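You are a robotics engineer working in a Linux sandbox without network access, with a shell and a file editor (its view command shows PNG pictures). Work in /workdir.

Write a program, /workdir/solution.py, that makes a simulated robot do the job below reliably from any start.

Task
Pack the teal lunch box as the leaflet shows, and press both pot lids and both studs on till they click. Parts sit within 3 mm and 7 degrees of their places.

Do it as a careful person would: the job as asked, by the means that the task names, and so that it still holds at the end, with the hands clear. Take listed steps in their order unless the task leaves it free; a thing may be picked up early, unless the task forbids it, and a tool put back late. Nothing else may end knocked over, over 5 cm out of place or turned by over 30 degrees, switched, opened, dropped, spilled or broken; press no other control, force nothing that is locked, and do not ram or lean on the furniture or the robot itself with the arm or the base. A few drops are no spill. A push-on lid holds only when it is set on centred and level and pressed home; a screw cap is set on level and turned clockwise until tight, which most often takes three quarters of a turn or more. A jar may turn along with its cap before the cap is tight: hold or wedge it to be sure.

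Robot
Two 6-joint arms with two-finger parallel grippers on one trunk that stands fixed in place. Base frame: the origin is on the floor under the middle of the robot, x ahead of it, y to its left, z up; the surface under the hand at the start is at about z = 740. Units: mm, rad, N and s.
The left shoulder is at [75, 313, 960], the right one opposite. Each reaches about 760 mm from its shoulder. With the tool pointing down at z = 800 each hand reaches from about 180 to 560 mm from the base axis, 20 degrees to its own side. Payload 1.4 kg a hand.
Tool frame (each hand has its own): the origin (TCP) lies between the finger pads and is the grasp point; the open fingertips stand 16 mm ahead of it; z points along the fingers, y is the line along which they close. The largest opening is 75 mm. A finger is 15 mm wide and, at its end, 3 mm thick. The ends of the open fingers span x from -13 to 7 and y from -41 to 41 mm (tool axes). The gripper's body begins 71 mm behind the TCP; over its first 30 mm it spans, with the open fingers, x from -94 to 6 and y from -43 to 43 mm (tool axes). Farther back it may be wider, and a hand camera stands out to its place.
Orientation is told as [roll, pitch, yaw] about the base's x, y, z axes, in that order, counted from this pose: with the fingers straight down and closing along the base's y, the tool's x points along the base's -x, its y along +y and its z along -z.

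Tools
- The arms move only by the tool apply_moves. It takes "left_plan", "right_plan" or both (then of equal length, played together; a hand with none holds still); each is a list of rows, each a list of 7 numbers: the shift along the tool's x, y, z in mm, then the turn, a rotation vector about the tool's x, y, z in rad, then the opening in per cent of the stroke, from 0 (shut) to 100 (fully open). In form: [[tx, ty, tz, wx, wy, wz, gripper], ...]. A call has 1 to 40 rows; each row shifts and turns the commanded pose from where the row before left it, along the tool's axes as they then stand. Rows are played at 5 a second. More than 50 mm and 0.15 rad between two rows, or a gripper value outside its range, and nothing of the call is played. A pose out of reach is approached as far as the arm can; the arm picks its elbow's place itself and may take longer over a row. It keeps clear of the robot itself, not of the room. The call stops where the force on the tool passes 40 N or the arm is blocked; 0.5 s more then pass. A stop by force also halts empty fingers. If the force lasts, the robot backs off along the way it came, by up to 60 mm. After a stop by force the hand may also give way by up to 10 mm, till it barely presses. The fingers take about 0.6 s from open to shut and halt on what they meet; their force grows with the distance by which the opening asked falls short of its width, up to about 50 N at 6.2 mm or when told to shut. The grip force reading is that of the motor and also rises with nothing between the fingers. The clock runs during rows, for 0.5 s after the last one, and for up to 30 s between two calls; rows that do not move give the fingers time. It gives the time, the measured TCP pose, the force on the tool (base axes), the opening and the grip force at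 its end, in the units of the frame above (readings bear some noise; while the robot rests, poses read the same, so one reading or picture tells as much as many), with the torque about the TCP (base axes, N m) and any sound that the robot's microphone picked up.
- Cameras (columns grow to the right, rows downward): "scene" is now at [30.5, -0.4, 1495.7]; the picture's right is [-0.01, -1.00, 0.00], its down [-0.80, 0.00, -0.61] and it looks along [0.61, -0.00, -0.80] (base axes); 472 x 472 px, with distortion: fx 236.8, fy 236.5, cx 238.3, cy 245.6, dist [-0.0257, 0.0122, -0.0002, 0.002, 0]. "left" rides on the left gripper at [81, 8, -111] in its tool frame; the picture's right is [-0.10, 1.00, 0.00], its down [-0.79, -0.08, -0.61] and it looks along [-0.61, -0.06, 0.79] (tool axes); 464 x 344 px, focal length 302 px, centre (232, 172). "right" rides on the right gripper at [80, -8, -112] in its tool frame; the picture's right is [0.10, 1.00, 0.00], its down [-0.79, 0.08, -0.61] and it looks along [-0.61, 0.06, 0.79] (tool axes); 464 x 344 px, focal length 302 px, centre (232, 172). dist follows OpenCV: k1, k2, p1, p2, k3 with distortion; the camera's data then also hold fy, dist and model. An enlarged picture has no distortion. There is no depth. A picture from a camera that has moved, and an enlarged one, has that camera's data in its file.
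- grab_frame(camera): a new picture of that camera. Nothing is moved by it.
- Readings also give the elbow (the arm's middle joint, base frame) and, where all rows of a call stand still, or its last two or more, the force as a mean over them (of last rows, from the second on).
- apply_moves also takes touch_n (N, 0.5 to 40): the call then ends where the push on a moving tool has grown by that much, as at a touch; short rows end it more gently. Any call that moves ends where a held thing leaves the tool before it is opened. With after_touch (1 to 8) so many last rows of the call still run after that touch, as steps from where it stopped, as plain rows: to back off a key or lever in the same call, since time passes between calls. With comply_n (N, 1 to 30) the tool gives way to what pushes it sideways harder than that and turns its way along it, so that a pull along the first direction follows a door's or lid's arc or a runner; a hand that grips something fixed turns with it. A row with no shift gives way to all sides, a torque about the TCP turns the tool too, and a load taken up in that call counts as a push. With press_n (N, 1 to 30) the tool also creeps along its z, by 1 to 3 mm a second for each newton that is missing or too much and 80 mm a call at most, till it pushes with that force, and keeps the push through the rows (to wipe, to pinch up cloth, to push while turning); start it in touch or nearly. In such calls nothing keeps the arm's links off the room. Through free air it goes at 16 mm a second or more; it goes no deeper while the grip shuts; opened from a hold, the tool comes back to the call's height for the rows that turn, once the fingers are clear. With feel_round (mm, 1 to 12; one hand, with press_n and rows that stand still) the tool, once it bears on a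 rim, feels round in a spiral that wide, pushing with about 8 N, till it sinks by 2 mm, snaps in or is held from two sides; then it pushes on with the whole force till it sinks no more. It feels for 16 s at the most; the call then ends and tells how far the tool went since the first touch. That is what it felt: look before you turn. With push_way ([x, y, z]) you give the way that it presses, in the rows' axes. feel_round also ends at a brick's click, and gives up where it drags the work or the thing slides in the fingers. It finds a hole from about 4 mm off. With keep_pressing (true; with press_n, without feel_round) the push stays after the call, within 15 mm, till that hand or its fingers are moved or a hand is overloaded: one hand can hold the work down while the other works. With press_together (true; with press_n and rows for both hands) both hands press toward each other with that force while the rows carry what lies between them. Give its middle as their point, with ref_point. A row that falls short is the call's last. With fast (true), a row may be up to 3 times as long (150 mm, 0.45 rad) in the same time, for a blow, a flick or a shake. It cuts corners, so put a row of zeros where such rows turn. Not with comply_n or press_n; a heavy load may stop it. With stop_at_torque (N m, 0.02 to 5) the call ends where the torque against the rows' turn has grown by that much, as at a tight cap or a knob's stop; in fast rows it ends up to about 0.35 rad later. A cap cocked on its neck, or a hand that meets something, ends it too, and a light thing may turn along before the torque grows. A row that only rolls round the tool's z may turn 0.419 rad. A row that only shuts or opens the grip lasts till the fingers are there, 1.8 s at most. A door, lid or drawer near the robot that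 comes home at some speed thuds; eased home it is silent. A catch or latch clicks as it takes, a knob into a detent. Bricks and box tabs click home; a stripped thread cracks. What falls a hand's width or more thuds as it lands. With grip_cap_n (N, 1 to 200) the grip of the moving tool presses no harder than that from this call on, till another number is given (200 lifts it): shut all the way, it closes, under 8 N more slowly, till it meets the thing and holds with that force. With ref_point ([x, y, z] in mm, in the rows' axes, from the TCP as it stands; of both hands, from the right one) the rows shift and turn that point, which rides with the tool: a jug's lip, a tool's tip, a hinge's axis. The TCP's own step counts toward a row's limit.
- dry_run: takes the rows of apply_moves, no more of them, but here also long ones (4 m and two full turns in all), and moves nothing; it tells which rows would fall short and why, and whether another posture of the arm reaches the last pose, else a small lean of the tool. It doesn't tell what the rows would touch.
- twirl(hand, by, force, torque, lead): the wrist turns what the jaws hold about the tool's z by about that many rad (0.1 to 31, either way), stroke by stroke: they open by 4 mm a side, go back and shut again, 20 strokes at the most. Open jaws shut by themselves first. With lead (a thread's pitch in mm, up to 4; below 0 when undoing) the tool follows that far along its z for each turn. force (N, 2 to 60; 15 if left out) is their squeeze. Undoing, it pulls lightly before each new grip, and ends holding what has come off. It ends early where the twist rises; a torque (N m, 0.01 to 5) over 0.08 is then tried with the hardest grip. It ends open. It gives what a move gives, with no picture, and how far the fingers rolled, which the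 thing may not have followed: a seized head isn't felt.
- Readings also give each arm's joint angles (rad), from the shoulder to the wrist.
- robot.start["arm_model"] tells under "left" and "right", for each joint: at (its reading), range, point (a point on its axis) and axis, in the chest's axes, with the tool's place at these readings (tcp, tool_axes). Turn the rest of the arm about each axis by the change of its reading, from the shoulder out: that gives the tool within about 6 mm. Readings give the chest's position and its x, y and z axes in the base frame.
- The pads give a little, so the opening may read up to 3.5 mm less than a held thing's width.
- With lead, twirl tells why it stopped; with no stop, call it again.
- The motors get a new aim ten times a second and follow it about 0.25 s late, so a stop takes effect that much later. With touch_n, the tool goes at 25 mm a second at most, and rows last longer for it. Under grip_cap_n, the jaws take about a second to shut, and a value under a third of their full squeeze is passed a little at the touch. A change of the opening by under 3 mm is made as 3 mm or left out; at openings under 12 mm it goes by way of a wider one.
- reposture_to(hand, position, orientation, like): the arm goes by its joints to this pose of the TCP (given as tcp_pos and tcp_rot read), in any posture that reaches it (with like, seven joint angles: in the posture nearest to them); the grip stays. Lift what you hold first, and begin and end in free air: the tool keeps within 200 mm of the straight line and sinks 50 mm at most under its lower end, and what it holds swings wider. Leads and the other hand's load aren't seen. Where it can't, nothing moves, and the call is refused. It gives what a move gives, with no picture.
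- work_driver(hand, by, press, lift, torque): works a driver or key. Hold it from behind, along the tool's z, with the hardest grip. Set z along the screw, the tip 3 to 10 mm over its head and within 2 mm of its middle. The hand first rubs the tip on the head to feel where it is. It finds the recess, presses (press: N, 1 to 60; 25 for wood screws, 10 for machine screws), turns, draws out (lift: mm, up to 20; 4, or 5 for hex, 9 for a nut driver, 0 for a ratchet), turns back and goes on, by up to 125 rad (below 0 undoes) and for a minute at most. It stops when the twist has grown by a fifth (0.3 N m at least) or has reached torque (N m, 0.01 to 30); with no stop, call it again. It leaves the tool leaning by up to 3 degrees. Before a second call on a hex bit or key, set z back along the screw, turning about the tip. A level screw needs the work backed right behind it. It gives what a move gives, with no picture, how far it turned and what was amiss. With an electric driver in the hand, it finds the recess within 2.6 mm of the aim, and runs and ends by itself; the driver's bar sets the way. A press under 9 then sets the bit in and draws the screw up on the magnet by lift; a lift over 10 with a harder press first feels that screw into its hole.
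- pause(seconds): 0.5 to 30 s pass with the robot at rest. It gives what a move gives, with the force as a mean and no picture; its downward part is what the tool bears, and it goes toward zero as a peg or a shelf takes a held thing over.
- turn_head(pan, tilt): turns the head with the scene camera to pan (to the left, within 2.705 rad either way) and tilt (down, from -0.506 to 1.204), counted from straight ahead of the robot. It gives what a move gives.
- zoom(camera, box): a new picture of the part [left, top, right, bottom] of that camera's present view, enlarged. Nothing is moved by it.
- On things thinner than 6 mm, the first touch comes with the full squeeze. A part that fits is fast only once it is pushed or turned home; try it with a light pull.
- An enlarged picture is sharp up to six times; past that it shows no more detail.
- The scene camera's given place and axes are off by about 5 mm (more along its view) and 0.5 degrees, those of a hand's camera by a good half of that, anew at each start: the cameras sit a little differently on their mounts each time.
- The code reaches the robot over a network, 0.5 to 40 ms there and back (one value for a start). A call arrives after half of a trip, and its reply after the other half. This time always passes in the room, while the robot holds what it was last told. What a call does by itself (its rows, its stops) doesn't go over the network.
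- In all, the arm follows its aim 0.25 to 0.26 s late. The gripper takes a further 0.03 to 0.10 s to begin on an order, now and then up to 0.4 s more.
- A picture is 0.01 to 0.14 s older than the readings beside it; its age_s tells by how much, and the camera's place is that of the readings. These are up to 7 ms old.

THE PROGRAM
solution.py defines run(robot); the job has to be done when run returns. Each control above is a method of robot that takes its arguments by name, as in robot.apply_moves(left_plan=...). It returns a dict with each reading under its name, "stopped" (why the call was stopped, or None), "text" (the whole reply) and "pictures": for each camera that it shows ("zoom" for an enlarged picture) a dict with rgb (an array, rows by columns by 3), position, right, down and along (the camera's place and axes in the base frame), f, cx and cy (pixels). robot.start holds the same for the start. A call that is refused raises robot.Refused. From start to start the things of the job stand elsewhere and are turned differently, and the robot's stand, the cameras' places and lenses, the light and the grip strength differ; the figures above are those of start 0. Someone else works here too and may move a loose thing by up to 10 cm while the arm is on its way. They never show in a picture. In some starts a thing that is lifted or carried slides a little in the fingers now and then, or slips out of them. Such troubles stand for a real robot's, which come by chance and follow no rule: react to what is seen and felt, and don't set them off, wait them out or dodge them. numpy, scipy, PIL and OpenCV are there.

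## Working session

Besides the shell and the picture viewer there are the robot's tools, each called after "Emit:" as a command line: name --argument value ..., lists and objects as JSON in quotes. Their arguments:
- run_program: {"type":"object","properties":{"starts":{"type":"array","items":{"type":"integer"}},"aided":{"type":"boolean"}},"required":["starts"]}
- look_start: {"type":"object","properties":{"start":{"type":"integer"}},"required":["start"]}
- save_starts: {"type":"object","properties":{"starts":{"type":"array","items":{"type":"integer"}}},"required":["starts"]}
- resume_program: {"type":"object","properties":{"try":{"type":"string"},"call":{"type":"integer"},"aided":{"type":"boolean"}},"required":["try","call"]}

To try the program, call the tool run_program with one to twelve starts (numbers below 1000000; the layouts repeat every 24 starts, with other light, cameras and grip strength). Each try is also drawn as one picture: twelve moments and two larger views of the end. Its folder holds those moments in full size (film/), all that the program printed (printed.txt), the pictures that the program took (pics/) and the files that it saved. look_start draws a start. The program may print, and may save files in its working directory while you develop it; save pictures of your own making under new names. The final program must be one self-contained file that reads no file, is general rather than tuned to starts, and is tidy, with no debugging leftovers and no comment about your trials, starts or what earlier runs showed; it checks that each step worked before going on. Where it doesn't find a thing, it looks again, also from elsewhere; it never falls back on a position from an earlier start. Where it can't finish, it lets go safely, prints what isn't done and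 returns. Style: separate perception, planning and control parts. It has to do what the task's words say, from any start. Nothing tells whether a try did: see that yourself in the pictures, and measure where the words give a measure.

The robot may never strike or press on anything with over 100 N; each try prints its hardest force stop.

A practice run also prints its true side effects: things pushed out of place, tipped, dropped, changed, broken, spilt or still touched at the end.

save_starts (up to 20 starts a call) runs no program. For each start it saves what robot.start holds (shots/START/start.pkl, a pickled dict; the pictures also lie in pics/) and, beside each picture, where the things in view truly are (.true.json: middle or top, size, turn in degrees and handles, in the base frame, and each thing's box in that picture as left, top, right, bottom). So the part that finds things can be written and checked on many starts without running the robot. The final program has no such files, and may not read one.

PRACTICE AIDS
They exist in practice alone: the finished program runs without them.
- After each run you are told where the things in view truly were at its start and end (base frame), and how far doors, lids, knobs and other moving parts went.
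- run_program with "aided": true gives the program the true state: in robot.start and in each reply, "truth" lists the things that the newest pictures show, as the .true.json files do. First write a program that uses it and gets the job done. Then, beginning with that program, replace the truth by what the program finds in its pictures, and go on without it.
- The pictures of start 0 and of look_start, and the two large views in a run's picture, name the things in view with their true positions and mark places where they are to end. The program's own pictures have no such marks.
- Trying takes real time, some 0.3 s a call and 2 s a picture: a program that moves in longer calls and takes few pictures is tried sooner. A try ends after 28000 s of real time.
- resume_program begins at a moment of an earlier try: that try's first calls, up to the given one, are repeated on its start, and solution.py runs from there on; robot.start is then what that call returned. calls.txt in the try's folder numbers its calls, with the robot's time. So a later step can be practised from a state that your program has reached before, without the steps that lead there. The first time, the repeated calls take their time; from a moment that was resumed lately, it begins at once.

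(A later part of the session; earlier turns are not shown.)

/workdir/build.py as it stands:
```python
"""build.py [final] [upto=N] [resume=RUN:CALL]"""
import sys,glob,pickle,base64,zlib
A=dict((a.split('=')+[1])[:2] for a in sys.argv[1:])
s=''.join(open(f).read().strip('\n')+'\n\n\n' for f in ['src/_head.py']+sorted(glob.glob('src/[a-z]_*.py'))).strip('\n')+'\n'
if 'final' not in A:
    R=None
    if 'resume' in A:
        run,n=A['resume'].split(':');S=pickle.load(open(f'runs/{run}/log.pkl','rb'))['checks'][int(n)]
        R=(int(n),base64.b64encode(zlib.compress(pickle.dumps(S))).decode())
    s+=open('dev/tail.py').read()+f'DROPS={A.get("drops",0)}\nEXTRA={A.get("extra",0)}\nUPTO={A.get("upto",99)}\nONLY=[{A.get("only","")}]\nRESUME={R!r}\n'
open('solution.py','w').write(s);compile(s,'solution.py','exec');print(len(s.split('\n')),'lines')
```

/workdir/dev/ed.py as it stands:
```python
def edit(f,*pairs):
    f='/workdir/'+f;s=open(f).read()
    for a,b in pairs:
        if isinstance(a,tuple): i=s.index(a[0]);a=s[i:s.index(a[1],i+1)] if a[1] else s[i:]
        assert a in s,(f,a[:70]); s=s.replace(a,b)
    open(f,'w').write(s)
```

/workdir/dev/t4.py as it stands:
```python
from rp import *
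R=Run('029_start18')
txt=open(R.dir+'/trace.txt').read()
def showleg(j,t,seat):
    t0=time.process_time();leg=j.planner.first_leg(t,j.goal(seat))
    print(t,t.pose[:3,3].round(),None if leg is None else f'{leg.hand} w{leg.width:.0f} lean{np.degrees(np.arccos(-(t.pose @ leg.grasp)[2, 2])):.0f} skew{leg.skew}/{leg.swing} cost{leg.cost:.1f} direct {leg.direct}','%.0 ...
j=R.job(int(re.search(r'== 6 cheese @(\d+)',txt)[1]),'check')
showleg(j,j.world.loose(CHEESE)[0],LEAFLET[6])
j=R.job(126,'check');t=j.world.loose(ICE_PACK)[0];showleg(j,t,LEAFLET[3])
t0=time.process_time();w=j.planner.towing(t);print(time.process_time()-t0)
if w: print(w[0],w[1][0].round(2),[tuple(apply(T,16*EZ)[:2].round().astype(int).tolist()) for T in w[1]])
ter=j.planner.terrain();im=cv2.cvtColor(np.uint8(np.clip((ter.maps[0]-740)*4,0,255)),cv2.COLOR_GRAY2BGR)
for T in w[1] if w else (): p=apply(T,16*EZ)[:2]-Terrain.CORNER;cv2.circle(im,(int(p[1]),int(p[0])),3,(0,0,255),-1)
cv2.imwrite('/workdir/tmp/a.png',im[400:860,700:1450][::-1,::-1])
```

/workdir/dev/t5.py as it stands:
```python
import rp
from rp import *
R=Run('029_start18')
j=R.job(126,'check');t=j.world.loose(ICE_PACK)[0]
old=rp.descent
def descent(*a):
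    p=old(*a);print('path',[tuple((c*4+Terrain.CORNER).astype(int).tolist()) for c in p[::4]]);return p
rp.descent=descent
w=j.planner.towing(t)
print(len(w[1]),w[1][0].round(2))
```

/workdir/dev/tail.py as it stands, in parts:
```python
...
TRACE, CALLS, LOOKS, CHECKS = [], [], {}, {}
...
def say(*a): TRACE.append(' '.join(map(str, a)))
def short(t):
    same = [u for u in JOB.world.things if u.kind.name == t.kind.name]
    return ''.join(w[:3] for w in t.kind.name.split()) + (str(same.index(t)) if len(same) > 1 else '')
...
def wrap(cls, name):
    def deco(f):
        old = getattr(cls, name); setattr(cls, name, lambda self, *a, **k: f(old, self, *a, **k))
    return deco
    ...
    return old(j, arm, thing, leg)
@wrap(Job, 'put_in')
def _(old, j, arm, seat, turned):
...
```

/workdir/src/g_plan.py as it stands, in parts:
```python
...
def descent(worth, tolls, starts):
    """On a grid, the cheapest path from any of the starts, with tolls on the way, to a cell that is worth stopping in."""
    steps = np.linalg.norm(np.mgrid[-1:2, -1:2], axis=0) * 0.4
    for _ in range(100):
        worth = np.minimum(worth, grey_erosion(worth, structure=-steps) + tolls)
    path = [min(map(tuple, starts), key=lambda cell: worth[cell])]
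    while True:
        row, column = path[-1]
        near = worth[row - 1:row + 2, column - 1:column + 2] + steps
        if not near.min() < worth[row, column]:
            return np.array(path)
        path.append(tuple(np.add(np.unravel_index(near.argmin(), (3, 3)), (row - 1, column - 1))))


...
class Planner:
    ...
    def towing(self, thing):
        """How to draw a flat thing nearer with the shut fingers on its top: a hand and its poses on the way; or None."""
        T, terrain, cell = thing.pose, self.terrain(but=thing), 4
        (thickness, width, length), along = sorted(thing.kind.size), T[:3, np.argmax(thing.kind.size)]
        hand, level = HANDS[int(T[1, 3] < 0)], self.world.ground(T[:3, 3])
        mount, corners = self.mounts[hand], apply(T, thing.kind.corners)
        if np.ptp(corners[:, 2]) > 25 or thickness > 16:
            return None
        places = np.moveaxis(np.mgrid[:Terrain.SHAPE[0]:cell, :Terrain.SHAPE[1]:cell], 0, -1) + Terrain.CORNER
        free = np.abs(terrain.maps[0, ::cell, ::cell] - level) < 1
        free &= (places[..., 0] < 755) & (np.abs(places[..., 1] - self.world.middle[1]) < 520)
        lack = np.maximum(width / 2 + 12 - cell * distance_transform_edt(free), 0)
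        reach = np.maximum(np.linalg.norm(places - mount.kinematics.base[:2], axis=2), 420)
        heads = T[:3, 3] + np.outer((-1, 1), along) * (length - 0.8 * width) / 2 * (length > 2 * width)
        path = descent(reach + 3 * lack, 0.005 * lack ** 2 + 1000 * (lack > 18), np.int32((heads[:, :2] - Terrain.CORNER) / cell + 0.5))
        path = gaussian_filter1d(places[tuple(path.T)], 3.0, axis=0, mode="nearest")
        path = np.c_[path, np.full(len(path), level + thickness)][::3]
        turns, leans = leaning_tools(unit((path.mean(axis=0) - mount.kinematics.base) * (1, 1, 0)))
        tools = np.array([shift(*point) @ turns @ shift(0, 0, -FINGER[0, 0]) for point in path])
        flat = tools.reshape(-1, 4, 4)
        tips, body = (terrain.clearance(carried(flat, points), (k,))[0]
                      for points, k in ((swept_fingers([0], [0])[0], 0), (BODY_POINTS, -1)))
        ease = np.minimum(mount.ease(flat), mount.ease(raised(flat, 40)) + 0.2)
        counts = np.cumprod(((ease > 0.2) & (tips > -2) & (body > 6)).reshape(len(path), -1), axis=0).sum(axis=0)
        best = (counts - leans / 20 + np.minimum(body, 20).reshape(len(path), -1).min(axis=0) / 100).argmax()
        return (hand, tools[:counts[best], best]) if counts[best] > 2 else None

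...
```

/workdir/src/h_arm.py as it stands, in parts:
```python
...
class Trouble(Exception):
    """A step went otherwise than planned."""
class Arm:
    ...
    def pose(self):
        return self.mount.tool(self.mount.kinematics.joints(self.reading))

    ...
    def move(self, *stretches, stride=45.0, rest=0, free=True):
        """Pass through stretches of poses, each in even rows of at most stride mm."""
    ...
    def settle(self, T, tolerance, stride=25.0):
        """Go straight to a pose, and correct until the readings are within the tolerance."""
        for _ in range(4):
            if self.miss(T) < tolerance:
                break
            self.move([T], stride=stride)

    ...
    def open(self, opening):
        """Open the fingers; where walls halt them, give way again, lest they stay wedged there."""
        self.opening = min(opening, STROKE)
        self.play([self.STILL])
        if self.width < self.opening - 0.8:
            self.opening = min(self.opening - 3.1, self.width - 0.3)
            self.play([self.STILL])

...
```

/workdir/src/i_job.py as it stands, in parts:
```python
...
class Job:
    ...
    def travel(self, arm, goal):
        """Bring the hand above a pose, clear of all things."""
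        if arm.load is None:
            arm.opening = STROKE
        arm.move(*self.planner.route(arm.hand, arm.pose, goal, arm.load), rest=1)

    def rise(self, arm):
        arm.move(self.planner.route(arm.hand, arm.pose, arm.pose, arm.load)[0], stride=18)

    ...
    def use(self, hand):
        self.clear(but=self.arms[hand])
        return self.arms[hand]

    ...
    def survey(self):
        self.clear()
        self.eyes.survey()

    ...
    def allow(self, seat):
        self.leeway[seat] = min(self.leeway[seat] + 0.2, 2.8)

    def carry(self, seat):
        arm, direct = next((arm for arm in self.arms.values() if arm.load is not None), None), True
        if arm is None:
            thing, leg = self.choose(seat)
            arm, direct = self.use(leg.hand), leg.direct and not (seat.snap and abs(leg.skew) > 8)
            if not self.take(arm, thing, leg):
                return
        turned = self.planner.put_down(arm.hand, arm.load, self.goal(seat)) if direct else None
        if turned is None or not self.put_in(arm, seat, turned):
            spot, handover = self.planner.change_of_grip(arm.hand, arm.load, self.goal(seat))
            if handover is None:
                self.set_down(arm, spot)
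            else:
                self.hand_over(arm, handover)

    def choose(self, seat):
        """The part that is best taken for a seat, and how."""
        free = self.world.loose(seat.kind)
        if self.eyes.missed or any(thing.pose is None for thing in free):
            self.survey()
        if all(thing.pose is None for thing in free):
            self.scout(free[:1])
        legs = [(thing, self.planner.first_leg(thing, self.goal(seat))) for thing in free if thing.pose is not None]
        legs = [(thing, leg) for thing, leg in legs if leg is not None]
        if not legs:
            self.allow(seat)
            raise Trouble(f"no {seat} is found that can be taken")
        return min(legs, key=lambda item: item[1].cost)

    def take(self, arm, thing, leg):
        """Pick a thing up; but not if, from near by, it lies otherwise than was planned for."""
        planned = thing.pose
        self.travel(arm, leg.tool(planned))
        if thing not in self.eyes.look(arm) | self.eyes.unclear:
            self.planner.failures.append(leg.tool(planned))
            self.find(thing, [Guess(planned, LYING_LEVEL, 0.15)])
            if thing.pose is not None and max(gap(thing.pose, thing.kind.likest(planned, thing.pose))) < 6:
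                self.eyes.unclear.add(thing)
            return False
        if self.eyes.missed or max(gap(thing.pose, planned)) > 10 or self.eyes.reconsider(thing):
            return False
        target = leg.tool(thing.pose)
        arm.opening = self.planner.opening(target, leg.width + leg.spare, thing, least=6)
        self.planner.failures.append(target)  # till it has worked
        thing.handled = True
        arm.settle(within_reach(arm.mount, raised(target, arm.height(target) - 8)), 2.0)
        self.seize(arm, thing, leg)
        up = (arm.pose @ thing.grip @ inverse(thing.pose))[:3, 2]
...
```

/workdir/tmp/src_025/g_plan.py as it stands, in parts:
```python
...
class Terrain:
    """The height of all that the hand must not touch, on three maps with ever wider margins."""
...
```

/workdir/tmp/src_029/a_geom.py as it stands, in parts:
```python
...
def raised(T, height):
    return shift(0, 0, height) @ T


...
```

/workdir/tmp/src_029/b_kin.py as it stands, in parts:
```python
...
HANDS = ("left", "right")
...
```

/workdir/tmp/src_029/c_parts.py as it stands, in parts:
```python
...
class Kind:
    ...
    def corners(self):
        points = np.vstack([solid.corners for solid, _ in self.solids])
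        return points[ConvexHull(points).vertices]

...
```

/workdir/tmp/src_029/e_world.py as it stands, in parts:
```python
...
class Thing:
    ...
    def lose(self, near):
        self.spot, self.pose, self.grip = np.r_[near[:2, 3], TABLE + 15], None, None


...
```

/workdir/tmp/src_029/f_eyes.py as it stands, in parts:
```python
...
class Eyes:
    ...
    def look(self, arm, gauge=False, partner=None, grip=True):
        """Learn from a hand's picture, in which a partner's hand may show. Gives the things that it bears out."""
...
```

```bash
cd /workdir; export OMP_NUM_THREADS=1; python3 - <<'E'
exec(open('dev/ed.py').read())
edit('src/g_plan.py',
("""    steps = np.linalg.norm(np.mgrid[-1:2, -1:2], axis=0) * 0.4
    for _ in range(100):
        worth = np.minimum(worth, grey_erosion(worth, structure=-steps) + tolls)""",
"""    steps = np.linalg.norm(np.mgrid[-1:2, -1:2], axis=0) * 0.3
    for _ in range(100):
        worth = np.minimum(worth, grey_erosion(worth, structure=-steps) + tolls + 0.1)"""))
edit('src/i_job.py',
("""            thing, leg = self.choose(seat)
""","""            thing, leg = self.choose(seat)
            if leg is None:
                return self.tow(thing)
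"""),
("""        legs = [(thing, leg) for thing, leg in legs if leg is not None]
        if not legs:
            self.allow(seat)
            raise Trouble(f"no {seat} is found that can be taken")
        return min(legs, key=lambda item: item[1].cost)
""","""        if not legs:
            raise Trouble(f"no {seat} is found")
        return min(legs, key=lambda item: np.inf if item[1] is None else item[1].cost)

    def tow(self, thing):
        \"\"\"Draw a flat thing that cannot be taken where it lies nearer, with the shut fingers on its top.\"\"\"
        for looked in (False, True):
            if (towing := self.planner.towing(thing)) is None:
                raise Trouble(f"the {thing} cannot be taken where it lies")
            arm, poses = self.use(towing[0]), towing[1]
            self.travel(arm, poses[0])
            if not looked:
                self.eyes.look(arm)
        arm.open(0.0)
        arm.settle(raised(poses[0], 10), 2.0)
        arm.move([raised(poses[0], -6)], stride=4, free=False)
        arm.move(raised(poses, -6), stride=8, free=False)
        arm.move([raised(poses[-1], 40)], stride=12)
        self.rise(arm)
        thing.handled = True
        thing.lose(poses[-1])
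        self.survey()
"""))
E
cd dev; python3 t5.py; python3 t4.py; grep -n -A4 "^def raised" ../src/a_geom.py
```

```text
path [(704, 358), (712, 342), (712, 326), (712, 310), (712, 294), (708, 278), (708, 262), (704, 246), (704, 230), (704, 214), (700, 198), (700, 182), (696, 166), (684, 150), (668, 134), (652, 134), (636, 134), (620, 134), (604, 134), (588, 138), (572, 146), (556, 150), (540, 150), (524, 150), (508, 158), (492, 162), (476, 162), (460, 162), (444, 158), (428, 150)]
21 [[ -0.2   0.8   0.6 697.9]
 [  0.9   0.3  -0.1 354.9]
 [ -0.2   0.5  -0.8 767.9]
 [  0.    0.    0.    1. ]]
cheese [710.  46. 762.] left w48 lean53 skew-14/34 cost25.1 direct True 1s
ice pack [706. 406. 752.] None 1s
0.33066727600000023
left [[ -0.2   0.8   0.6 697.9]
 [  0.9   0.3  -0.1 354.9]
 [ -0.2   0.5  -0.8 767.9]
 [  0.    0.    0.    1. ]] [(707, 353), (710, 345), (712, 334), (712, 322), (712, 310), (711, 298), (710, 286), (708, 274), (708, 262), (706, 250), (705, 238), (704, 226), (703, 214), (701, 202), (700, 190), (699, 178), (695, 166), (687, 154), (676, 144), (664, 137), (652, 134)]
59:def raised(T, height):
60-    return shift(0, 0, height) @ T
61-
62-
63-def gap(A, B):
```

View /workdir/tmp/a.png

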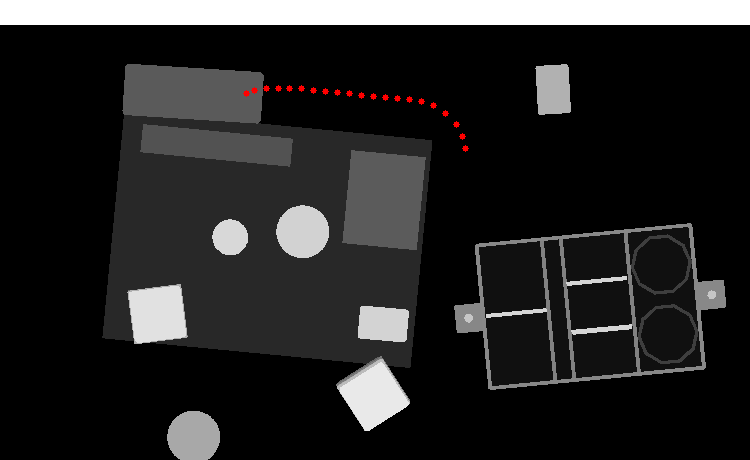

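```bash
cd /workdir; export OMP_NUM_THREADS=1; python3 - <<'E'
exec(open('dev/ed.py').read())
edit('src/g_plan.py',("axis=2), 420)","axis=2), 540)"),("1000 * (lack > 18)","1000 * (lack > 16)"))
edit('dev/tail.py',("@wrap(Job, 'put_in')","""@wrap(Job, 'tow')
def _(old, j, thing):
    say('  TOW', short(thing), thing.pose[:3, 3].round()); n = len(CALLS); old(j, thing)
    say('   ', [(np.round(c[h + '_tcp_pos']), np.round(c[h + '_ft_force'])) for c in CALLS[n:] if c['call'] == 'apply_moves' for h in HANDS if h + '_plan' in c['kw']][-7:])
    say('  TOWED', None if thing.pose is None else (thing.pose[:3, 3].round(), thing.pose[:3, 0].round(1)))
@wrap(Job, 'put_in')"""))
E
python3 build.py only=3,6 resume=029_start18:126
```

```text
2708 lines
```

Emit:
resume_program --try "runs/029_start18" --call 126

```text
start 18: the program ran to its end; ended at 332 s after 119 calls; force stops 0; side effects: none; picture: runs/031_start18/film.png
truly, at the start (base frame, mm): teal lunch box middle [490.0, 12.0, 765.0], turned -84.0 degrees; ice pack middle [702.0, 410.0, 750.0], turned 84.0 degrees; divider middle [560.0, 220.0, 775.0], turned -94.0 degrees; divider middle [595.0, 218.0, 775.0], turned -94.0 degrees; divider middle [630.0, 215.0, 775.0], turned -94.0 degrees; ham sandwich middle [480.0, 443.0, 773.0], turned 98.0 degrees; ham sandwich middle [403.0, 228.0, 769.0], turned 121.0 degrees; cheese block middle [705.0, 50.0, 762.0], turned -176.0 degrees; flapjack middle [472.0, 219.0, 771.0], turned -94.0 degrees; cucumber chunk middle [557.0, 371.0, 772.0], turned -133.0 degrees; red pot middle [359.0, 409.0, 761.0], turned -61.0 degrees; yellow pot middle [562.0, 298.0, 771.0], turned -94.0 degrees; clear lunch box lid middle [566.0, -303.0, 778.0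], turned -90.0 degrees; red pot lid middle [452.0, -188.0, 756.0], turned -90.0 degrees; yellow pot lid middle [311.0, -206.0, 746.0], turned -172.0 degrees; press stud middle [370.0, -378.0, 750.0], turned -101.0 degrees
truly, at the end (base frame, mm): teal lunch box middle [490.0, 15.0, 765.0], turned -84.0 degrees; ice pack middle [488.0, 47.0, 769.0], turned -174.0 degrees; divider middle [483.0, 88.0, 769.0], turned -84.0 degrees; divider middle [515.0, 8.0, 769.0], turned -84.0 degrees; divider middle [467.0, 4.0, 769.0], turned -84.0 degrees; ham sandwich middle [480.0, 443.0, 773.0], turned 98.0 degrees; ham sandwich middle [403.0, 228.0, 769.0], turned 121.0 degrees; cheese block middle [443.0, 1.0, 766.0], turned 96.0 degrees; flapjack middle [472.0, 219.0, 771.0], turned -94.0 degrees; cucumber chunk middle [557.0, 371.0, 772.0], turned -133.0 degrees; red pot middle [359.0, 409.0, 761.0], turned -61.0 degrees; yellow pot middle [562.0, 298.0, 771.0], turned -94.0 degrees; clear lunch box lid middle [566.0, -303.0, 778.0], turned -90.0 degrees; red pot lid middle [452.0, -188.0, 756.0], turned -90.0 degrees; yellow pot lid middle [311.0, -206.0, 746.0], turned -172.0 degrees; press stud middle [370.0, -378.0, 750.0], turned -101.0 degrees
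Trying again: the cheese is not seen in the fingers
```

```bash
cd /workdir; cut -c1-900 runs/031_start18/trace.txt
```

```text
== 3 ice pack @126 t=0
  TOW icepac [706. 406. 752.]
  look#128 l cam2.2/0.2 fooboa:70d2 icepac:86d2
  survey#138 cam0.1/0.0 lunbox:82 fooboa:72 lidboa:67 clelid:85 redpot:58 yelpot:79d2 redpotlid:94 yelpotlid:88 fla:76 cuc:79 san0:70 san1:62 che:95 stu0:88 stu1:85
   search [('icepac', array([664., 142., 747.]))]
   lost: [] 0.8s
    [(array([693., 358., 781.]), array([0., 1., 2.])), (array([692., 358., 776.]), array([-7., -2.,  1.])), (array([696., 357., 768.]), array([-6., -0.,  5.])), (array([593., 139., 765.]), array([3., 0., 2.])), (array([584., 141., 801.]), array([ 4., -1., -3.])), (array([585., 141., 802.]), array([-3., -0., -1.])), (array([ 191.,  514., 1014.]), array([-0., -0., -1.]))]
  TOWED (array([664., 142., 747.]), array([0.9, 0.3, 0. ]))
== 3 ice pack @145 t=208.0
  take icepac left at [664. 142. 747.] w50 lean30 skew0/0 cost13.8 VIA
  look#147 l cam0.3/0.1 fooboa:28n85 icepac:92 che:90
   settle x3 miss 1.2/2.0
   #153 221.1s {'grip_cap_n': 40.0} w 49.4 g 34.1 F [1.4, 0.0, 2.7]  
  look#157 l held[True 90 [-1.  -0.1 -0.7  0.1  0.1  0.1]] cam0.1/0.2 fooboa:38n88 che:88d2
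  stopover [290.  -1. 747.] HANDOVER w15 cost10.5
  look#159 l held[True 86 [ 0.1 -0.   0.1  0.1  0.1 -0. ]] cam0.0/0.0 
   settle x3 miss 1.0/2.0
  look#164 r cam3.6/1.2 lunbox:84 icepac:84
  look#166 r cam1.2/0.1 lunbox:84 icepac:82
   #169 241.5s {'grip_cap_n': 40.0} w 14.1 g 33.4 F [0.6, 0.2, -0.8]  
  look#174 r held[True 92 [-0.1 -0.3 -0.   0.5 -0.3 -0.2]] cam0.7/0.1 lunbox:83
== 3 ice pack @174 t=249.8
  look#176 r held[True 90 [ 0.   0.  -0.2  0.2 -0.1  0.1]] cam1.9/0.3 lunbox:76 fooboa:51 fla:65
  look#179 r held[True 94 [ 0.   0.  -0.1  0.  -0.  -0. ]] cam0.2/0.1 lunbox:66 fooboa:51
   insert 31>32.1(0.2,0.1)F0 27>28.1(-0.3,0.2)F1 23>24.7(0.0,-0.1)F0 19>19.9(0.2,-0.4)F0 8>9.1(0.4,-0.4)F0 -2>-0.3(-0.0,-0.4)F4 -> True
  look#191 r cam2.0/0.2 lunbox:77d2 icepac:82d2
  sits True [-0.4  0.7  0.1  0.  -0.1  0.2]
== 6 cheese @191 t=269.9
  take che left at [712.  46. 762.] w48 lean53 skew-14/34 cost20.4 
  look#194 l cam1.8/0.3 che:94d2
   search [('che', array([710.,  47., 763.]))]
   #197 284.7s {'grip_cap_n': 3.5} w 58.3 g 6.4 F [-2.7, 2.0, -0.2]  
  look#202 l held[False 28/46 [0. 0. 0. 0. 0. 0.]] cam0.0/0.0 
  TROUBLE the cheese is not seen in the fingers
  look#204 l held[False 31/46 [0. 0. 0. 0. 0. 0.]] cam0.0/0.0 
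  stopover [320.   1. 762.] 
  look#206 l held[False 25/44 [0. 0. 0. 0. 0. 0.]] cam3.5/0.6 lunbox:74
  inspect#212 cam0.0/0.0 lunbox:68d2 che:95d10 lidboa:85
  survey#214 cam0.1/0.0 lunbox:71 fooboa:75 lidboa:67 clelid:87 redpot:57 yelpot:78 redpotlid:94 yelpotlid:90 fla:75 cuc:79 san0:72 san1:63 che:95 stu0:88 stu1:85
   lost: [] 0.8s
  RECOVERED che [310.   4. 762.] 0 
== 6 cheese @221 t=302.7
  take che right at [310.   4. 762.] w48 lean15 skew0/0 cost1.1 
  look#223 r cam1.8/0.3 lunbox:71 che:96
   search [('che', array([310.,   4., 762.]))]
   #227 314.1s {'grip_cap_n': 3.5} w 47.5 g 7.4 F [0.4, 0.2, 0.4]  
  look#231 r held[True 95 [-0.4  0.2 -0.3 -0.3 -0.   0.2]] cam0.3/0.1 lunbox:71d2
  look#233 r held[True 95 [ 0.3  0.  -0.4 -0.1 -0.1 -0.2]] cam1.6/0.3 lunbox:75d2 lidboa:51 fooboa:53 fla:72
  look#236 r held[True 95 [ 0.2  0.  -0.3 -0.  -0.  -0. ]] cam1.0/0.1 lunbox:80 lidboa:53d2 fooboa:51
   place
  look#239 r cam0.3/0.1 lunbox:76 fooboa:59
  look#241 r cam0.1/0.1 lunbox:74 fooboa:57
   -> True lag [-0.7 -0.2  2.2]
  inspect#245 cam0.1/0.0 lunbox:65 lidboa:91d3 fooboa:58d2 che:86d2
  sits True [ 0.3 -0.3  0.  -0.1 -0.1 -0.2]
time 332.1 cpu 12
```

View /workdir/runs/031_start18/film.png

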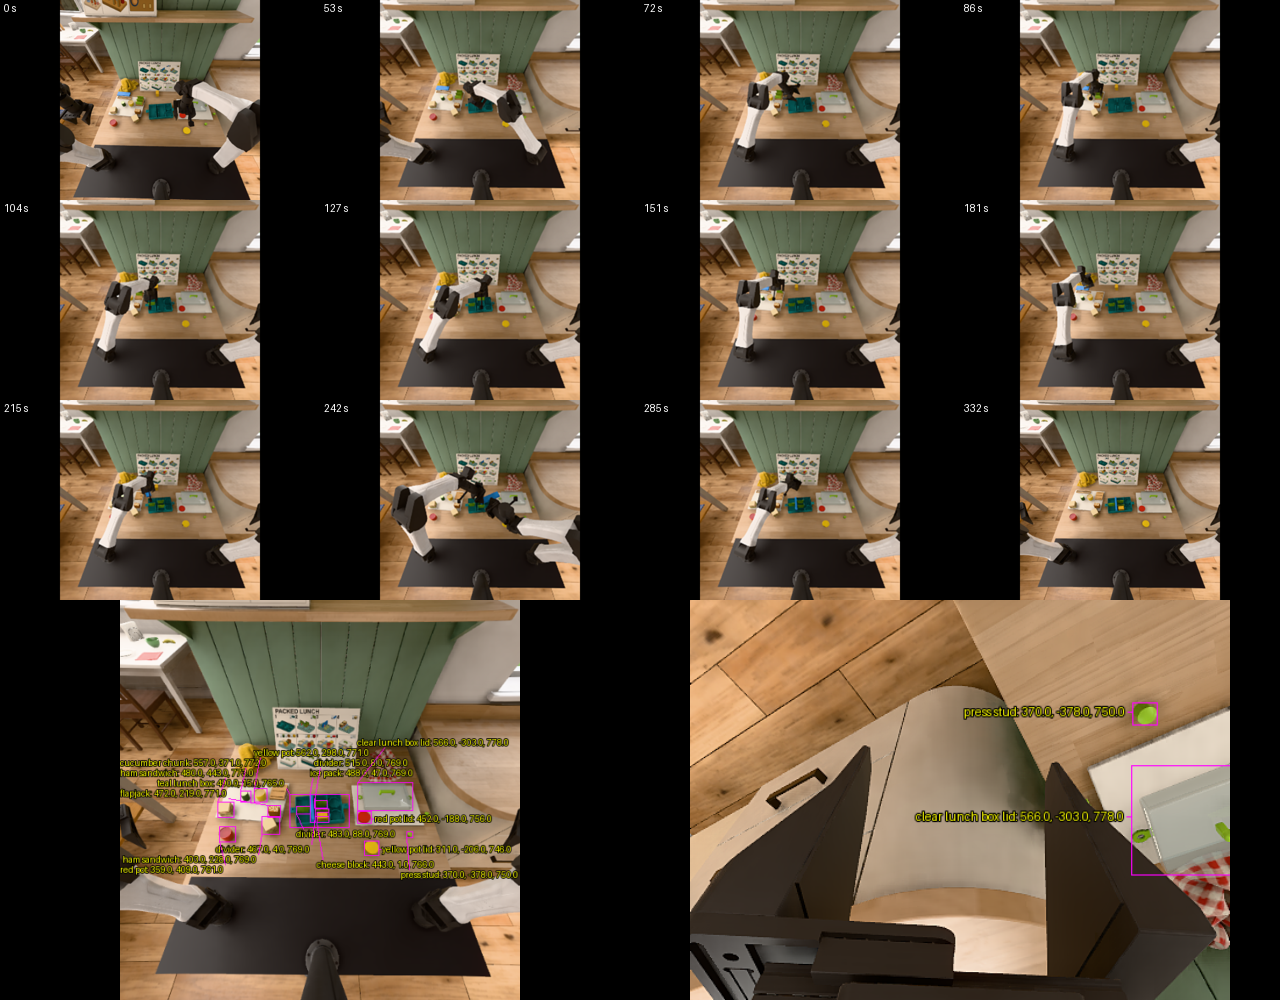

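```bash
cd /workdir; export OMP_NUM_THREADS=1; python3 - <<'E'
exec(open('dev/ed.py').read())
edit('src/g_plan.py',("if np.ptp(corners[:, 2]) > 25 or thickness > 16:","if corners[:, 2].max() > level + 25 or thickness > 16:"),
("""        path = descent(reach + 3 * lack, 0.005 * lack ** 2 + 1000 * (lack > 16), np.int32((heads[:, :2] - Terrain.CORNER) / cell + 0.5))
""","""        starts = np.int32((heads[:, :2] - Terrain.CORNER) / cell + 0.5)
        path = descent(reach + 3 * lack, 0.005 * lack ** 2 + 1000 * (lack > 16), starts)
"""))
edit('src/i_job.py',
("""            if leg is None:
                return self.tow(thing)
""","""            if (leg is None or (leg.swing and self.planner.failures)) and self.tow(thing):
                return
            if leg is None:
                self.allow(seat)
                raise Trouble(f"the {thing} cannot be taken where it lies")
"""),
(("    def tow(self, thing):","        arm.open(0.0)"),'''    def tow(self, thing):
        """Draw a flat thing nearer, with the shut fingers on its top. Tells whether there was a way to."""
        for looked in (False, True):
            hand, poses = self.planner.towing(thing)
            if len(poses) < 3:
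                return False
            self.travel(arm := self.use(hand), poses[0])
            if not looked:
                self.eyes.look(arm)
'''),
("""        thing.lose(poses[-1])
        self.survey()
""","""        thing.lose(poses[-1])
        self.survey()
        self.planner.failures = []
        return True
"""))
edit('src/g_plan.py',("a hand and its poses on the way; or None.","a hand, and its poses on the way, if any."),
("""thickness > 16:
            return None""","""thickness > 16:
            return hand, []"""),
("return (hand, tools[:counts[best], best]) if counts[best] > 2 else None","return hand, tools[:counts[best], best]"))
edit('dev/tail.py',("n = len(CALLS); old(j, thing)\n","n = len(CALLS); r = old(j, thing)\n    if not r: return r\n"),("thing.pose[:3, 0].round(1)))\n","thing.pose[:3, 0].round(1))); return r\n"))
E
cat dev/ed.py; grep -n -A24 "def tow" src/i_job.py; python3 build.py; cp -r src tmp/src_032
```

```text
def edit(f,*pairs):
    f='/workdir/'+f;s=open(f).read()
    for a,b in pairs:
        if isinstance(a,tuple): i=s.index(a[0]);a=s[i:s.index(a[1],i+1)] if a[1] else s[i:]
        assert a in s,(f,a[:70]); s=s.replace(a,b)
    open(f,'w').write(s)
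217:    def tow(self, thing):
218-        """Draw a flat thing nearer, with the shut fingers on its top. Tells whether there was a way to."""
219-        for looked in (False, True):
220-            hand, poses = self.planner.towing(thing)
221-            if len(poses) < 3:
222-                return False
223-            self.travel(arm := self.use(hand), poses[0])
224-            if not looked:
225-                self.eyes.look(arm)
226-        arm.open(0.0)
227-        arm.settle(raised(poses[0], 10), 2.0)
228-        arm.move([raised(poses[0], -6)], stride=4, free=False)
229-        arm.move(raised(poses, -6), stride=8, free=False)
230-        arm.move([raised(poses[-1], 40)], stride=12)
231-        self.rise(arm)
232-        thing.handled = True
233-        thing.lose(poses[-1])
234-        self.survey()
235-        self.planner.failures = []
236-        return True
237-
238-    def take(self, arm, thing, leg):
239-        """Pick a thing up; but not if, from near by, it lies otherwise than was planned for."""
240-        planned = thing.pose
241-        self.travel(arm, leg.tool(planned))
2715 lines
```

Emit:
run_program --starts '[19,20,21,22]'

```text
start 19: the program ran to its end; ended at 669 s after 537 calls; force stops 0; side effects: none; picture: runs/032_start19/film.png
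truly, at the start (base frame, mm): teal lunch box middle [474.0, 4.0, 765.0], turned -90.0 degrees; ice pack middle [503.0, 421.0, 775.0], turned 95.0 degrees; divider middle [496.0, 215.0, 775.0], turned -90.0 degrees; divider middle [531.0, 215.0, 775.0], turned -90.0 degrees; divider middle [566.0, 215.0, 775.0], turned -90.0 degrees; ham sandwich middle [389.0, 496.0, 770.0], turned -38.0 degrees; ham sandwich middle [305.0, 250.0, 763.0], turned -112.0 degrees; cheese block middle [622.0, 457.0, 766.0], turned -64.0 degrees; flapjack middle [408.0, 207.0, 771.0], turned -90.0 degrees; cucumber chunk middle [622.0, 270.0, 762.0], turned 82.0 degrees; red pot middle [338.0, 150.0, 761.0], turned -23.0 degrees; yellow pot middle [492.0, 293.0, 771.0], turned -90.0 degrees; clear lunch box lid middle [516.0, -303.0, 778.0], turned -90.0 degrees; red pot lid middle [402.0, -188.0, 756.0], turned -90.0 degrees; yellow pot lid middle [237.0, -298.0, 746.0], turned -120.0 degrees; press stud middle [255.0, -221.0, 750.0], turned 139.0 degrees
truly, at the end (base frame, mm): teal lunch box middle [474.0, 5.0, 765.0], turned -91.0 degrees; ice pack middle [475.0, 37.0, 769.0], turned -1.0 degrees; divider middle [475.0, 79.0, 769.0], turned -90.0 degrees; divider middle [498.0, -4.0, 769.0], turned -91.0 degrees; divider middle [450.0, -4.0, 769.0], turned -91.0 degrees; ham sandwich middle [438.0, 80.0, 767.0], turned 179.0 degrees; ham sandwich middle [512.0, 80.0, 767.0], turned -90.0 degrees; cheese block middle [425.0, -2.0, 766.0], turned -91.0 degrees; flapjack middle [521.0, -5.0, 765.0], turned -91.0 degrees; cucumber chunk middle [473.0, -4.0, 766.0], turned 83.0 degrees; red pot middle [438.0, -68.0, 765.0], turned -40.0 degrees; yellow pot middle [508.0, -69.0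, 765.0], turned -60.0 degrees; clear lunch box lid middle [474.0, 4.0, 802.0], turned -91.0 degrees; red pot lid middle [438.0, -68.0, 783.0], turned 131.0 degrees; yellow pot lid middle [508.0, -69.0, 783.0], turned 72.0 degrees; press stud middle [475.0, 127.0, 788.0], turned 126.0 degrees

start 20: the program ran to its end; ended at 666 s after 517 calls; force stops 0; side effects: none; picture: runs/032_start20/film.png
truly, at the start (base frame, mm): teal lunch box middle [515.0, 62.0, 765.0], turned -90.0 degrees; ice pack middle [693.0, 426.0, 747.0], turned -76.0 degrees; divider middle [561.0, 265.0, 775.0], turned -87.0 degrees; divider middle [596.0, 267.0, 775.0], turned -87.0 degrees; divider middle [631.0, 269.0, 775.0], turned -87.0 degrees; ham sandwich middle [394.0, 300.0, 768.0], turned -110.0 degrees; ham sandwich middle [290.0, 134.0, 763.0], turned 141.0 degrees; cheese block middle [323.0, 517.0, 762.0], turned 166.0 degrees; flapjack middle [474.0, 252.0, 771.0], turned -87.0 degrees; cucumber chunk middle [305.0, 311.0, 762.0], turned 19.0 degrees; red pot middle [476.0, 513.0, 771.0], turned 83.0 degrees; yellow pot middle [552.0, 343.0, 771.0], turned -87.0 degrees; clear lunch box lid middle [566.0, -253.0, 778.0], turned -90.0 degrees; red pot lid middle [452.0, -138.0, 756.0], turned -90.0 degrees; yellow pot lid middle [298.0, -281.0, 746.0], turned -82.0 degrees; press stud middle [376.0, -65.0, 750.0], turned 171.0 degrees
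truly, at the end (base frame, mm): teal lunch box middle [516.0, 62.0, 765.0], turned -90.0 degrees; ice pack middle [515.0, 94.0, 769.0], turned 0.0 degrees; divider middle [515.0, 136.0, 769.0], turned -90.0 degrees; divider middle [534.0, 53.0, 769.0], turned -90.0 degrees; divider middle [492.0, 52.0, 769.0], turned -90.0 degrees; ham sandwich middle [478.0, 135.0, 767.0], turned -90.0 degrees; ham sandwich middle [552.0, 135.0, 767.0], turned -90.0 degrees; cheese block middle [468.0, 53.0, 766.0], turned 90.0 degrees; flapjack middle [565.0, 52.0, 765.0], turned -90.0 degrees; cucumber chunk middle [514.0, 53.0, 766.0], turned -23.0 degrees; red pot middle [482.0, -13.0, 765.0], turned 94.0 degrees; yellow pot middle [551.0, -12.0, 765.0], turned -60.0 degrees; clear lunch box lid middle [516.0, 63.0, 802.0], turned -90.0 degrees; red pot lid middle [482.0, -13.0, 783.0], turned 87.0 degrees; yellow pot lid middle [551.0, -12.0, 783.0], turned -153.0 degrees; press stud middle [516.0, 184.0, 788.0], turned 45.0 degrees

start 21: the program ran to its end; ended at 741 s after 598 calls; force stops 0; side effects: none; picture: runs/032_start21/film.png
truly, at the start (base frame, mm): teal lunch box middle [510.0, 12.0, 765.0], turned -91.0 degrees; ice pack middle [644.0, 468.0, 775.0], turned -47.0 degrees; divider middle [546.0, 215.0, 775.0], turned -90.0 degrees; divider middle [581.0, 215.0, 775.0], turned -90.0 degrees; divider middle [616.0, 215.0, 775.0], turned -90.0 degrees; ham sandwich middle [273.0, 210.0, 763.0], turned -3.0 degrees; ham sandwich middle [360.0, 153.0, 763.0], turned 114.0 degrees; cheese block middle [292.0, 309.0, 762.0], turned 110.0 degrees; flapjack middle [458.0, 207.0, 771.0], turned -90.0 degrees; cucumber chunk middle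 [684.0, 280.0, 757.0], turned 95.0 degrees; red pot middle [402.0, 447.0, 768.0], turned 103.0 degrees; yellow pot middle [542.0, 293.0, 771.0], turned -90.0 degrees; clear lunch box lid middle [567.0, -305.0, 778.0], turned -90.0 degrees; red pot lid middle [452.0, -190.0, 756.0], turned -90.0 degrees; yellow pot lid middle [429.0, -331.0, 756.0], turned -81.0 degrees; press stud middle [483.0, -477.0, 750.0], turned 4.0 degrees
truly, at the end (base frame, mm): teal lunch box middle [510.0, 14.0, 765.0], turned -91.0 degrees; ice pack middle [511.0, 46.0, 769.0], turned -1.0 degrees; divider middle [512.0, 88.0, 769.0], turned -91.0 degrees; divider middle [487.0, 5.0, 769.0], turned -91.0 degrees; divider middle [534.0, 5.0, 769.0], turned -91.0 degrees; ham sandwich middle [548.0, 89.0, 767.0], turned 89.0 degrees; ham sandwich middle [474.0, 89.0, 767.0], turned 89.0 degrees; cheese block middle [462.0, 6.0, 766.0], turned 89.0 degrees; flapjack middle [557.0, 4.0, 765.0], turned -91.0 degrees; cucumber chunk middle [508.0, 5.0, 766.0], turned 11.0 degrees; red pot middle [474.0, -59.0, 765.0], turned -76.0 degrees; yellow pot middle [544.0, -61.0, 765.0], turned -46.0 degrees; clear lunch box lid middle [510.0, 15.0, 802.0], turned -91.0 degrees; red pot lid middle [474.0, -59.0, 783.0], turned -91.0 degrees; yellow pot lid middle [544.0, -61.0, 783.0], turned -127.0 degrees; press stud middle [508.0, -108.0, 788.0], turned 164.0 degrees

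start 22: the program ran to its end; ended at 551 s after 453 calls; force stops 0; side effects: none; picture: runs/032_start22/film.png
truly, at the start (base frame, mm): teal lunch box middle [520.0, 109.0, 765.0], turned -89.0 degrees; ice pack middle [304.0, 520.0, 765.0], turned 75.0 degrees; divider middle [546.0, 315.0, 775.0], turned -90.0 degrees; divider middle [581.0, 315.0, 775.0], turned -90.0 degrees; divider middle [616.0, 315.0, 775.0], turned -90.0 degrees; ham sandwich middle [465.0, 595.0, 771.0], turned -27.0 degrees; ham sandwich middle [301.0, 140.0, 763.0], turned -112.0 degrees; cheese block middle [458.0, 381.0, 772.0], turned -90.0 degrees; flapjack middle [458.0, 307.0, 771.0], turned -90.0 degrees; cucumber chunk middle [285.0, 232.0, 762.0], turned -41.0 degrees; red pot middle [542.0, 475.0, 771.0], turned -90.0 degrees; yellow pot middle [542.0, 393.0, 771.0], turned -90.0 degrees; clear lunch box lid middle [566.0, -203.0, 778.0], turned -90.0 degrees; red pot lid middle [452.0, -88.0, 756.0], turned -90.0 degrees; yellow pot lid middle [440.0, -330.0, 756.0], turned -109.0 degrees; press stud middle [462.0, -227.0, 760.0], turned -177.0 degrees
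truly, at the end (base frame, mm): teal lunch box middle [520.0, 109.0, 765.0], turned -88.0 degrees; ice pack middle [520.0, 142.0, 769.0], turned 1.0 degrees; divider middle [518.0, 183.0, 769.0], turned -89.0 degrees; divider middle [544.0, 101.0, 769.0], turned -88.0 degrees; divider middle [496.0, 100.0, 769.0], turned -89.0 degrees; ham sandwich middle [482.0, 184.0, 767.0], turned -179.0 degrees; ham sandwich middle [555.0, 184.0, 767.0], turned -88.0 degrees; cheese block middle [473.0, 99.0, 766.0], turned -88.0 degrees; flapjack middle [568.0, 102.0, 765.0], turned -89.0 degrees; cucumber chunk middle [520.0, 100.0, 766.0], turned -103.0 degrees; red pot middle [487.0, 35.0, 765.0], turned 67.0 degrees; yellow pot middle [557.0, 36.0, 765.0], turned -66.0 degrees; clear lunch box lid middle [520.0, 109.0, 802.0], turned -89.0 degrees; red pot lid middle [487.0, 35.0, 783.0], turned 63.0 degrees; yellow pot lid middle [557.0, 36.0, 783.0], turned -153.0 degrees; press stud middle [523.0, -13.0, 788.0], turned 169.0 degrees
```

```bash
cd /workdir; dev/sum.sh 032_start19 032_start20 032_start21 032_start22 | sed 's/{search[^}]*}//g; s/{SCOUT[^}]*}//g' | cut -c1-1900; cat dev/sum.sh; grep -n -A16 "^CONTENTS" src/c_parts.py
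```

```text
#### 032_start19
  ## 0 divider @34: l w60 L6 ok(0.1,0.0) ## 1 divider @61: l w60 L20 ok(-0.4,-0.1) ## 2 divider @91: l w60 L20 ok(0.0,-0.1) ## 3 ice pack @117: l w15 L15 ok(1.3,0.7) ## 4 sandwich @148: l w52 L15 ok(-1.0,0.4) ## 5 sandwich @175: l w52 L6 ok(-1.0,1.1) ## 6 cheese @204: l w48 L30  ## 6 cheese @206: l w48 L43 VIA  ## 6 cheese @208: l w48 L29  OFF(0.8,-3.5) ## 6 cheese @243: l w48 L0  ok(-1.6,-0.2) ## 7 cucumber @272: l w35 L23  ok(-0.1,-0.3) ## 8 flapjack @295: l w48 L22  ok(-0.1,-0.5) ## 9 red pot @320: l w52 L14 ok(-0.6,0.1) ## 10 yellow pot @349: l w52 L30 ok(0.2,-0.6) ## 11 red pot lid @376: r w58 L0 snapF14 ok(-0.1,-0.3) ## 12 yellow pot lid @402: r w58 L15 snapF13 ok(-0.7,0.1) ## review: | fla [-0.2 -0.7] | cuc [-0.  -0.4] | san0 [-1.3  1.2] | san1 [-1.4  0.5] | che [-1.7 -0.4] ## 13 clear lid @430: r w69 L23  ## 13 clear lid @432: r w69 L22 ok(0.1,0.1) ## 14 stud @459: l w20 L23  snapF23 ok(0.0,0.3) ## 15 stud @489: r w20 L0 VIA  ## 15 stud @507: r w20 L45  snapF12 ok(0.3,0.0) {time 668.7 cpu 84}
#### 032_start20
  ## 0 divider @34: l w60 L13 X X X X X X ok(-0.8,0.1) ## 1 divider @79: l w60 L22 X X X ok(-1.0,-2.6) ## 2 divider @116: l w60 L29 ok(0.3,0.1) ## 3 ice pack @145:  ## 3 ice pack @164: l w50 L37 s4/-20 VIA slid#174[-7.0,0.4,8.6,2.2,-0.8,4.1] {stopover [ 280. -131.  747.] HANDOVER w15 cost11.1} ## 3 ice pack @189: ok(-1.6,-0.6) ## 4 sandwich @208: l w52 L0 ok(1.3,-0.5) ## 5 sandwich @232: l w52 L1 slid#241[0.3,0.0,4.6,0.3,-7.0,0.1] ok(1.6,-0.5) ## 6 cheese @254: l w48 L8  ok(-0.2,0.6) ## 7 cucumber @277: l w35 L22 ok(-0.2,-1.1) ## 8 flapjack @305: l w48 L22  ok(0.6,0.5) ## 9 red pot @331: l w52 L15 ok(-0.2,0.3) ## 10 yellow pot @356: l w52 L30 ok(-0.3,-0.7) ## 11 red pot lid @381: r w58 L8 snapF13 ok(0.2,0.3) ## 12 yellow pot lid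 @408: r w58 L30 snapF13 ok(-0.2,0.1) ## review: | fla [0.6 0.7] | cuc [-0.3 -0.9] | san0 [ 1.2 -0.4] | san1 [ 1.5 -0.4] | che [-0.3  0.7] ## 13 clear lid @435: r w69 L38 ok(-0.2,-0.2) ## 14 stud @464: l w20 L0  snapF15 ok(-0.0,0.2) ## 15 stud @490: r w20 L30  snapF17 ok(-0.0,0.1) {time 665.8 cpu 76}
#### 032_start21
  {lost: ['redpot'] 24.6s}  {lost: ['redpot'] 2.4s}    ## 0 divider @38: l w60 L14 X X ok(-0.2,0.7) ## 1 divider @71: l w60 L28 ok(-0.0,-0.0) ## 2 divider @97: l w60 L21 ok(1.0,0.1) ## 3 ice pack @126: l w15 L53 s-4/0 ok(0.4,0.4) ## 4 sandwich @159: l w52 L15 ok(-1.6,0.0) ## 5 sandwich @184: l w52 L0 ok(-0.1,-0.7) ## 6 cheese @209: l w48 L7 s-12/0  ok(-0.4,0.3) ## 7 cucumber @238: l w35 L33 VIA {stopover [330.   0. 757.] HANDOVER w35 cost9.4} ## 7 cucumber @265: ok(-0.3,-1.7) ## 8 flapjack @287: l w48 L30  OFF(-0.7,-1.9) ## 8 flapjack @319: r w48 L30 s-4/0  ok(-0.2,-1.1) ## 9 red pot @357: l w52 L20 ok(-0.7,0.2) ## 10 yellow pot @385: l w52 L30 ok(-0.7,0.1) ## 11 red pot lid @410: r w58 L0 snapF12 ok(-0.0,-0.1) ## 12 yellow pot lid @438: r w58 L22 snapF11 ok(0.6,0.0) ## review: | fla [-0.  -1.2] | cuc [-0.4 -1.7] | san0 [ 0.  -0.7] | san1 [-1.6  0.2] | che [-0.4  0.2] ## 13 clear lid @466: r w69 L30 ok(0.3,-0.5) ## 14 stud @493: r w20 L0 VIA  ## 14 stud @511: l w20 L0  snapF14 ok(0.6,-0.2) ## 15 stud @539: r w20 L38 VIA  ## 15 stud @557: r w20 L30  X X X snapF16 ok(-0.1,0.7) {time 740.8 cpu 99}
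#### 032_start22
  ## 0 divider @34: l w60 L17 ok(-0.8,0.5) ## 1 divider @62: l w60 L20 ok(-0.5,0.0) ## 2 divider @89: l w60 L27 ok(-0.7,0.5) ## 3 ice pack @115: l w15 L15 ok(-0.3,0.7) ## 4 sandwich @139: l w52 L7 ok(1.0,0.1) ## 5 sandwich @162: l w52 L13 ok(-1.0,1.1) ## 6 cheese @189: l w48 L7  ok(0.0,0.7) ## 7 cucumber @214: l w35 L15  ok(-0.1,-0.6) ## 8 flapjack @234: l w48 L23  ok(-1.0,-0.3) ## 9 red pot @259: l w52 L22  ## 9 red pot @261: l w52 L0 ok(-0.7,0.0) ## 10 yellow pot @285: l w52 L30 ok(-0.7,-0.0) ## 11 red pot lid @312: r w58 L15 snapF12 ok(-0.2,-0.1) ## 12 yellow pot lid @338: r w58 L37 snapF15 ok(1.1,0.2) ## review: | fla [-1.1 -0.2] | cuc [-0.  -0.6] | san0 [-1.1  1.2] | san1 [1.  0.2] | che [-0.1  0.7] ## 13 clear lid @368: r w69 L45 ok(0.2,-0.2) ## 14 stud @396: l w20 L0  snapF20 ok(-0.1,0.1) ## 15 stud @423: r w20 L30  snapF17 ok(0.1,0.2) {time 551.1 cpu 60}
#!/bin/bash
# sum.sh RUN... : one line per carry
for r in "$@"; do echo "#### $r"; python3 - $r <<'P'
import sys,re
out=[]
for l in open(f'/workdir/runs/{sys.argv[1]}/trace.txt'):
    l=l.rstrip()
    if l.startswith('=='): out.append('\n'+re.sub(r'^== | t=.*','',l)+':')
    elif l.startswith('  take'): m=re.search(r'(left|right) at (\[.*\]) (w\d+) lean(\d+) skew(\S+) cost(\S+) ?(VIA)?',l);out.append(f" {m[1][0]} {m[3]} L{m[4]}"+('' if m[5]=='0/0' else ' s'+m[5])+(' VIA' if m[7] else ''))
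    elif l.startswith('   insert'): out.append(' X'*l.count(' X')+('' if 'True' in l[-6:] else ' insFAIL'))
    elif l.startswith('   press') or 'heard' in l and '>' in l:
        F=re.findall(r'F(-?\d+)',l)
        if 'heard' in l: out.append(f' snapF{F[0]}')
        if l.endswith('False'): out.append(' NOSNAP '+' '.join(F))
    elif l.startswith('  sits'): v=[float(x) for x in re.findall(r'-?\d+\.\d*',l)];out.append(f" {'ok' if 'True' in l else 'OFF'}({v[0]},{v[1]}"+(f',z{v[2]}' if abs(v[2])>.6 else '')+(f',a{max(map(abs,v[3:]))}' if max(map(abs,v[3:]))>1.5 else '')+')')
    elif l.startswith('  inspect') and '|' in l: out.append(' '+l[l.index('|'):])
    elif re.search('RECOV|TROUBLE|GIVE|SCOUT|HANDOVER|search (?!...lunbox)|END|^time|thud|Error|lost: \\[.[a-z]',l): out.append(' {'+l.strip()[:150]+'}')
    elif 'held[False' in l: out.append(' heldFalse#'+re.search(r'#(\d+)',l)[1])
    elif 'held[True' in l:
        v=[float(x) for x in re.findall(r'-?\d+\.\d*',re.search(r'held\[True \S+ \[(.*?)\]',l)[1])]
        if max(map(abs,v))>4: out.append(' slid#'+re.search(r'#(\d+)',l)[1]+str(v).replace(' ',''))
print(''.join(out).strip().replace('\n',' ## '))
P
done
236:CONTENTS = [
237-    *(seat_in_box(DIVIDER, x, y, entry=30) for x, y in ((-74.6, 0), (9.6, 24), (9.6, -24))),
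238-    seat_in_box(ICE_PACK, -32.4, 0, entry=30, yaw=90),
239-    *(seat_in_box(SANDWICH, -74.5, y) for y in (36.8, -36.8)),
240-    *(seat_in_box(kind, 9.6, y) for kind, y in ((CHEESE, -48), (CUCUMBER, 0), (FLAPJACK, 48))),
241-    *POTS,
242-    *(Seat(lid, shift(0, 0, 18), 9.0, 2.0, pot) for lid, pot in zip((RED_LID, YELLOW_LID), POTS)),
243-]
244-LEAFLET = CONTENTS + [
245-    seat_in_box(CLEAR_LID, 0, 0, entry=16, level=RIM),
246-    *(seat_in_box(STUD, x, 0, entry=12, level=RIM + EYELET, snap=4.0) for x in (-PEG_X, PEG_X)),
247-]
248-
249-COUNTER = np.array([(x, y, z) for z in (TABLE, 905) for x, y in (  # the kitchen's worktop, from the table's middle
250-    (500, -532), (20, -532), (-55, -550), (-112, -585), (-152, -650), (-175, -760), (-175, -1200), (500, -1200))])
251-PLATFORM = block((-200, 152), (-480, 480), (815, 895))  # the slab that carries the arms
252-
```

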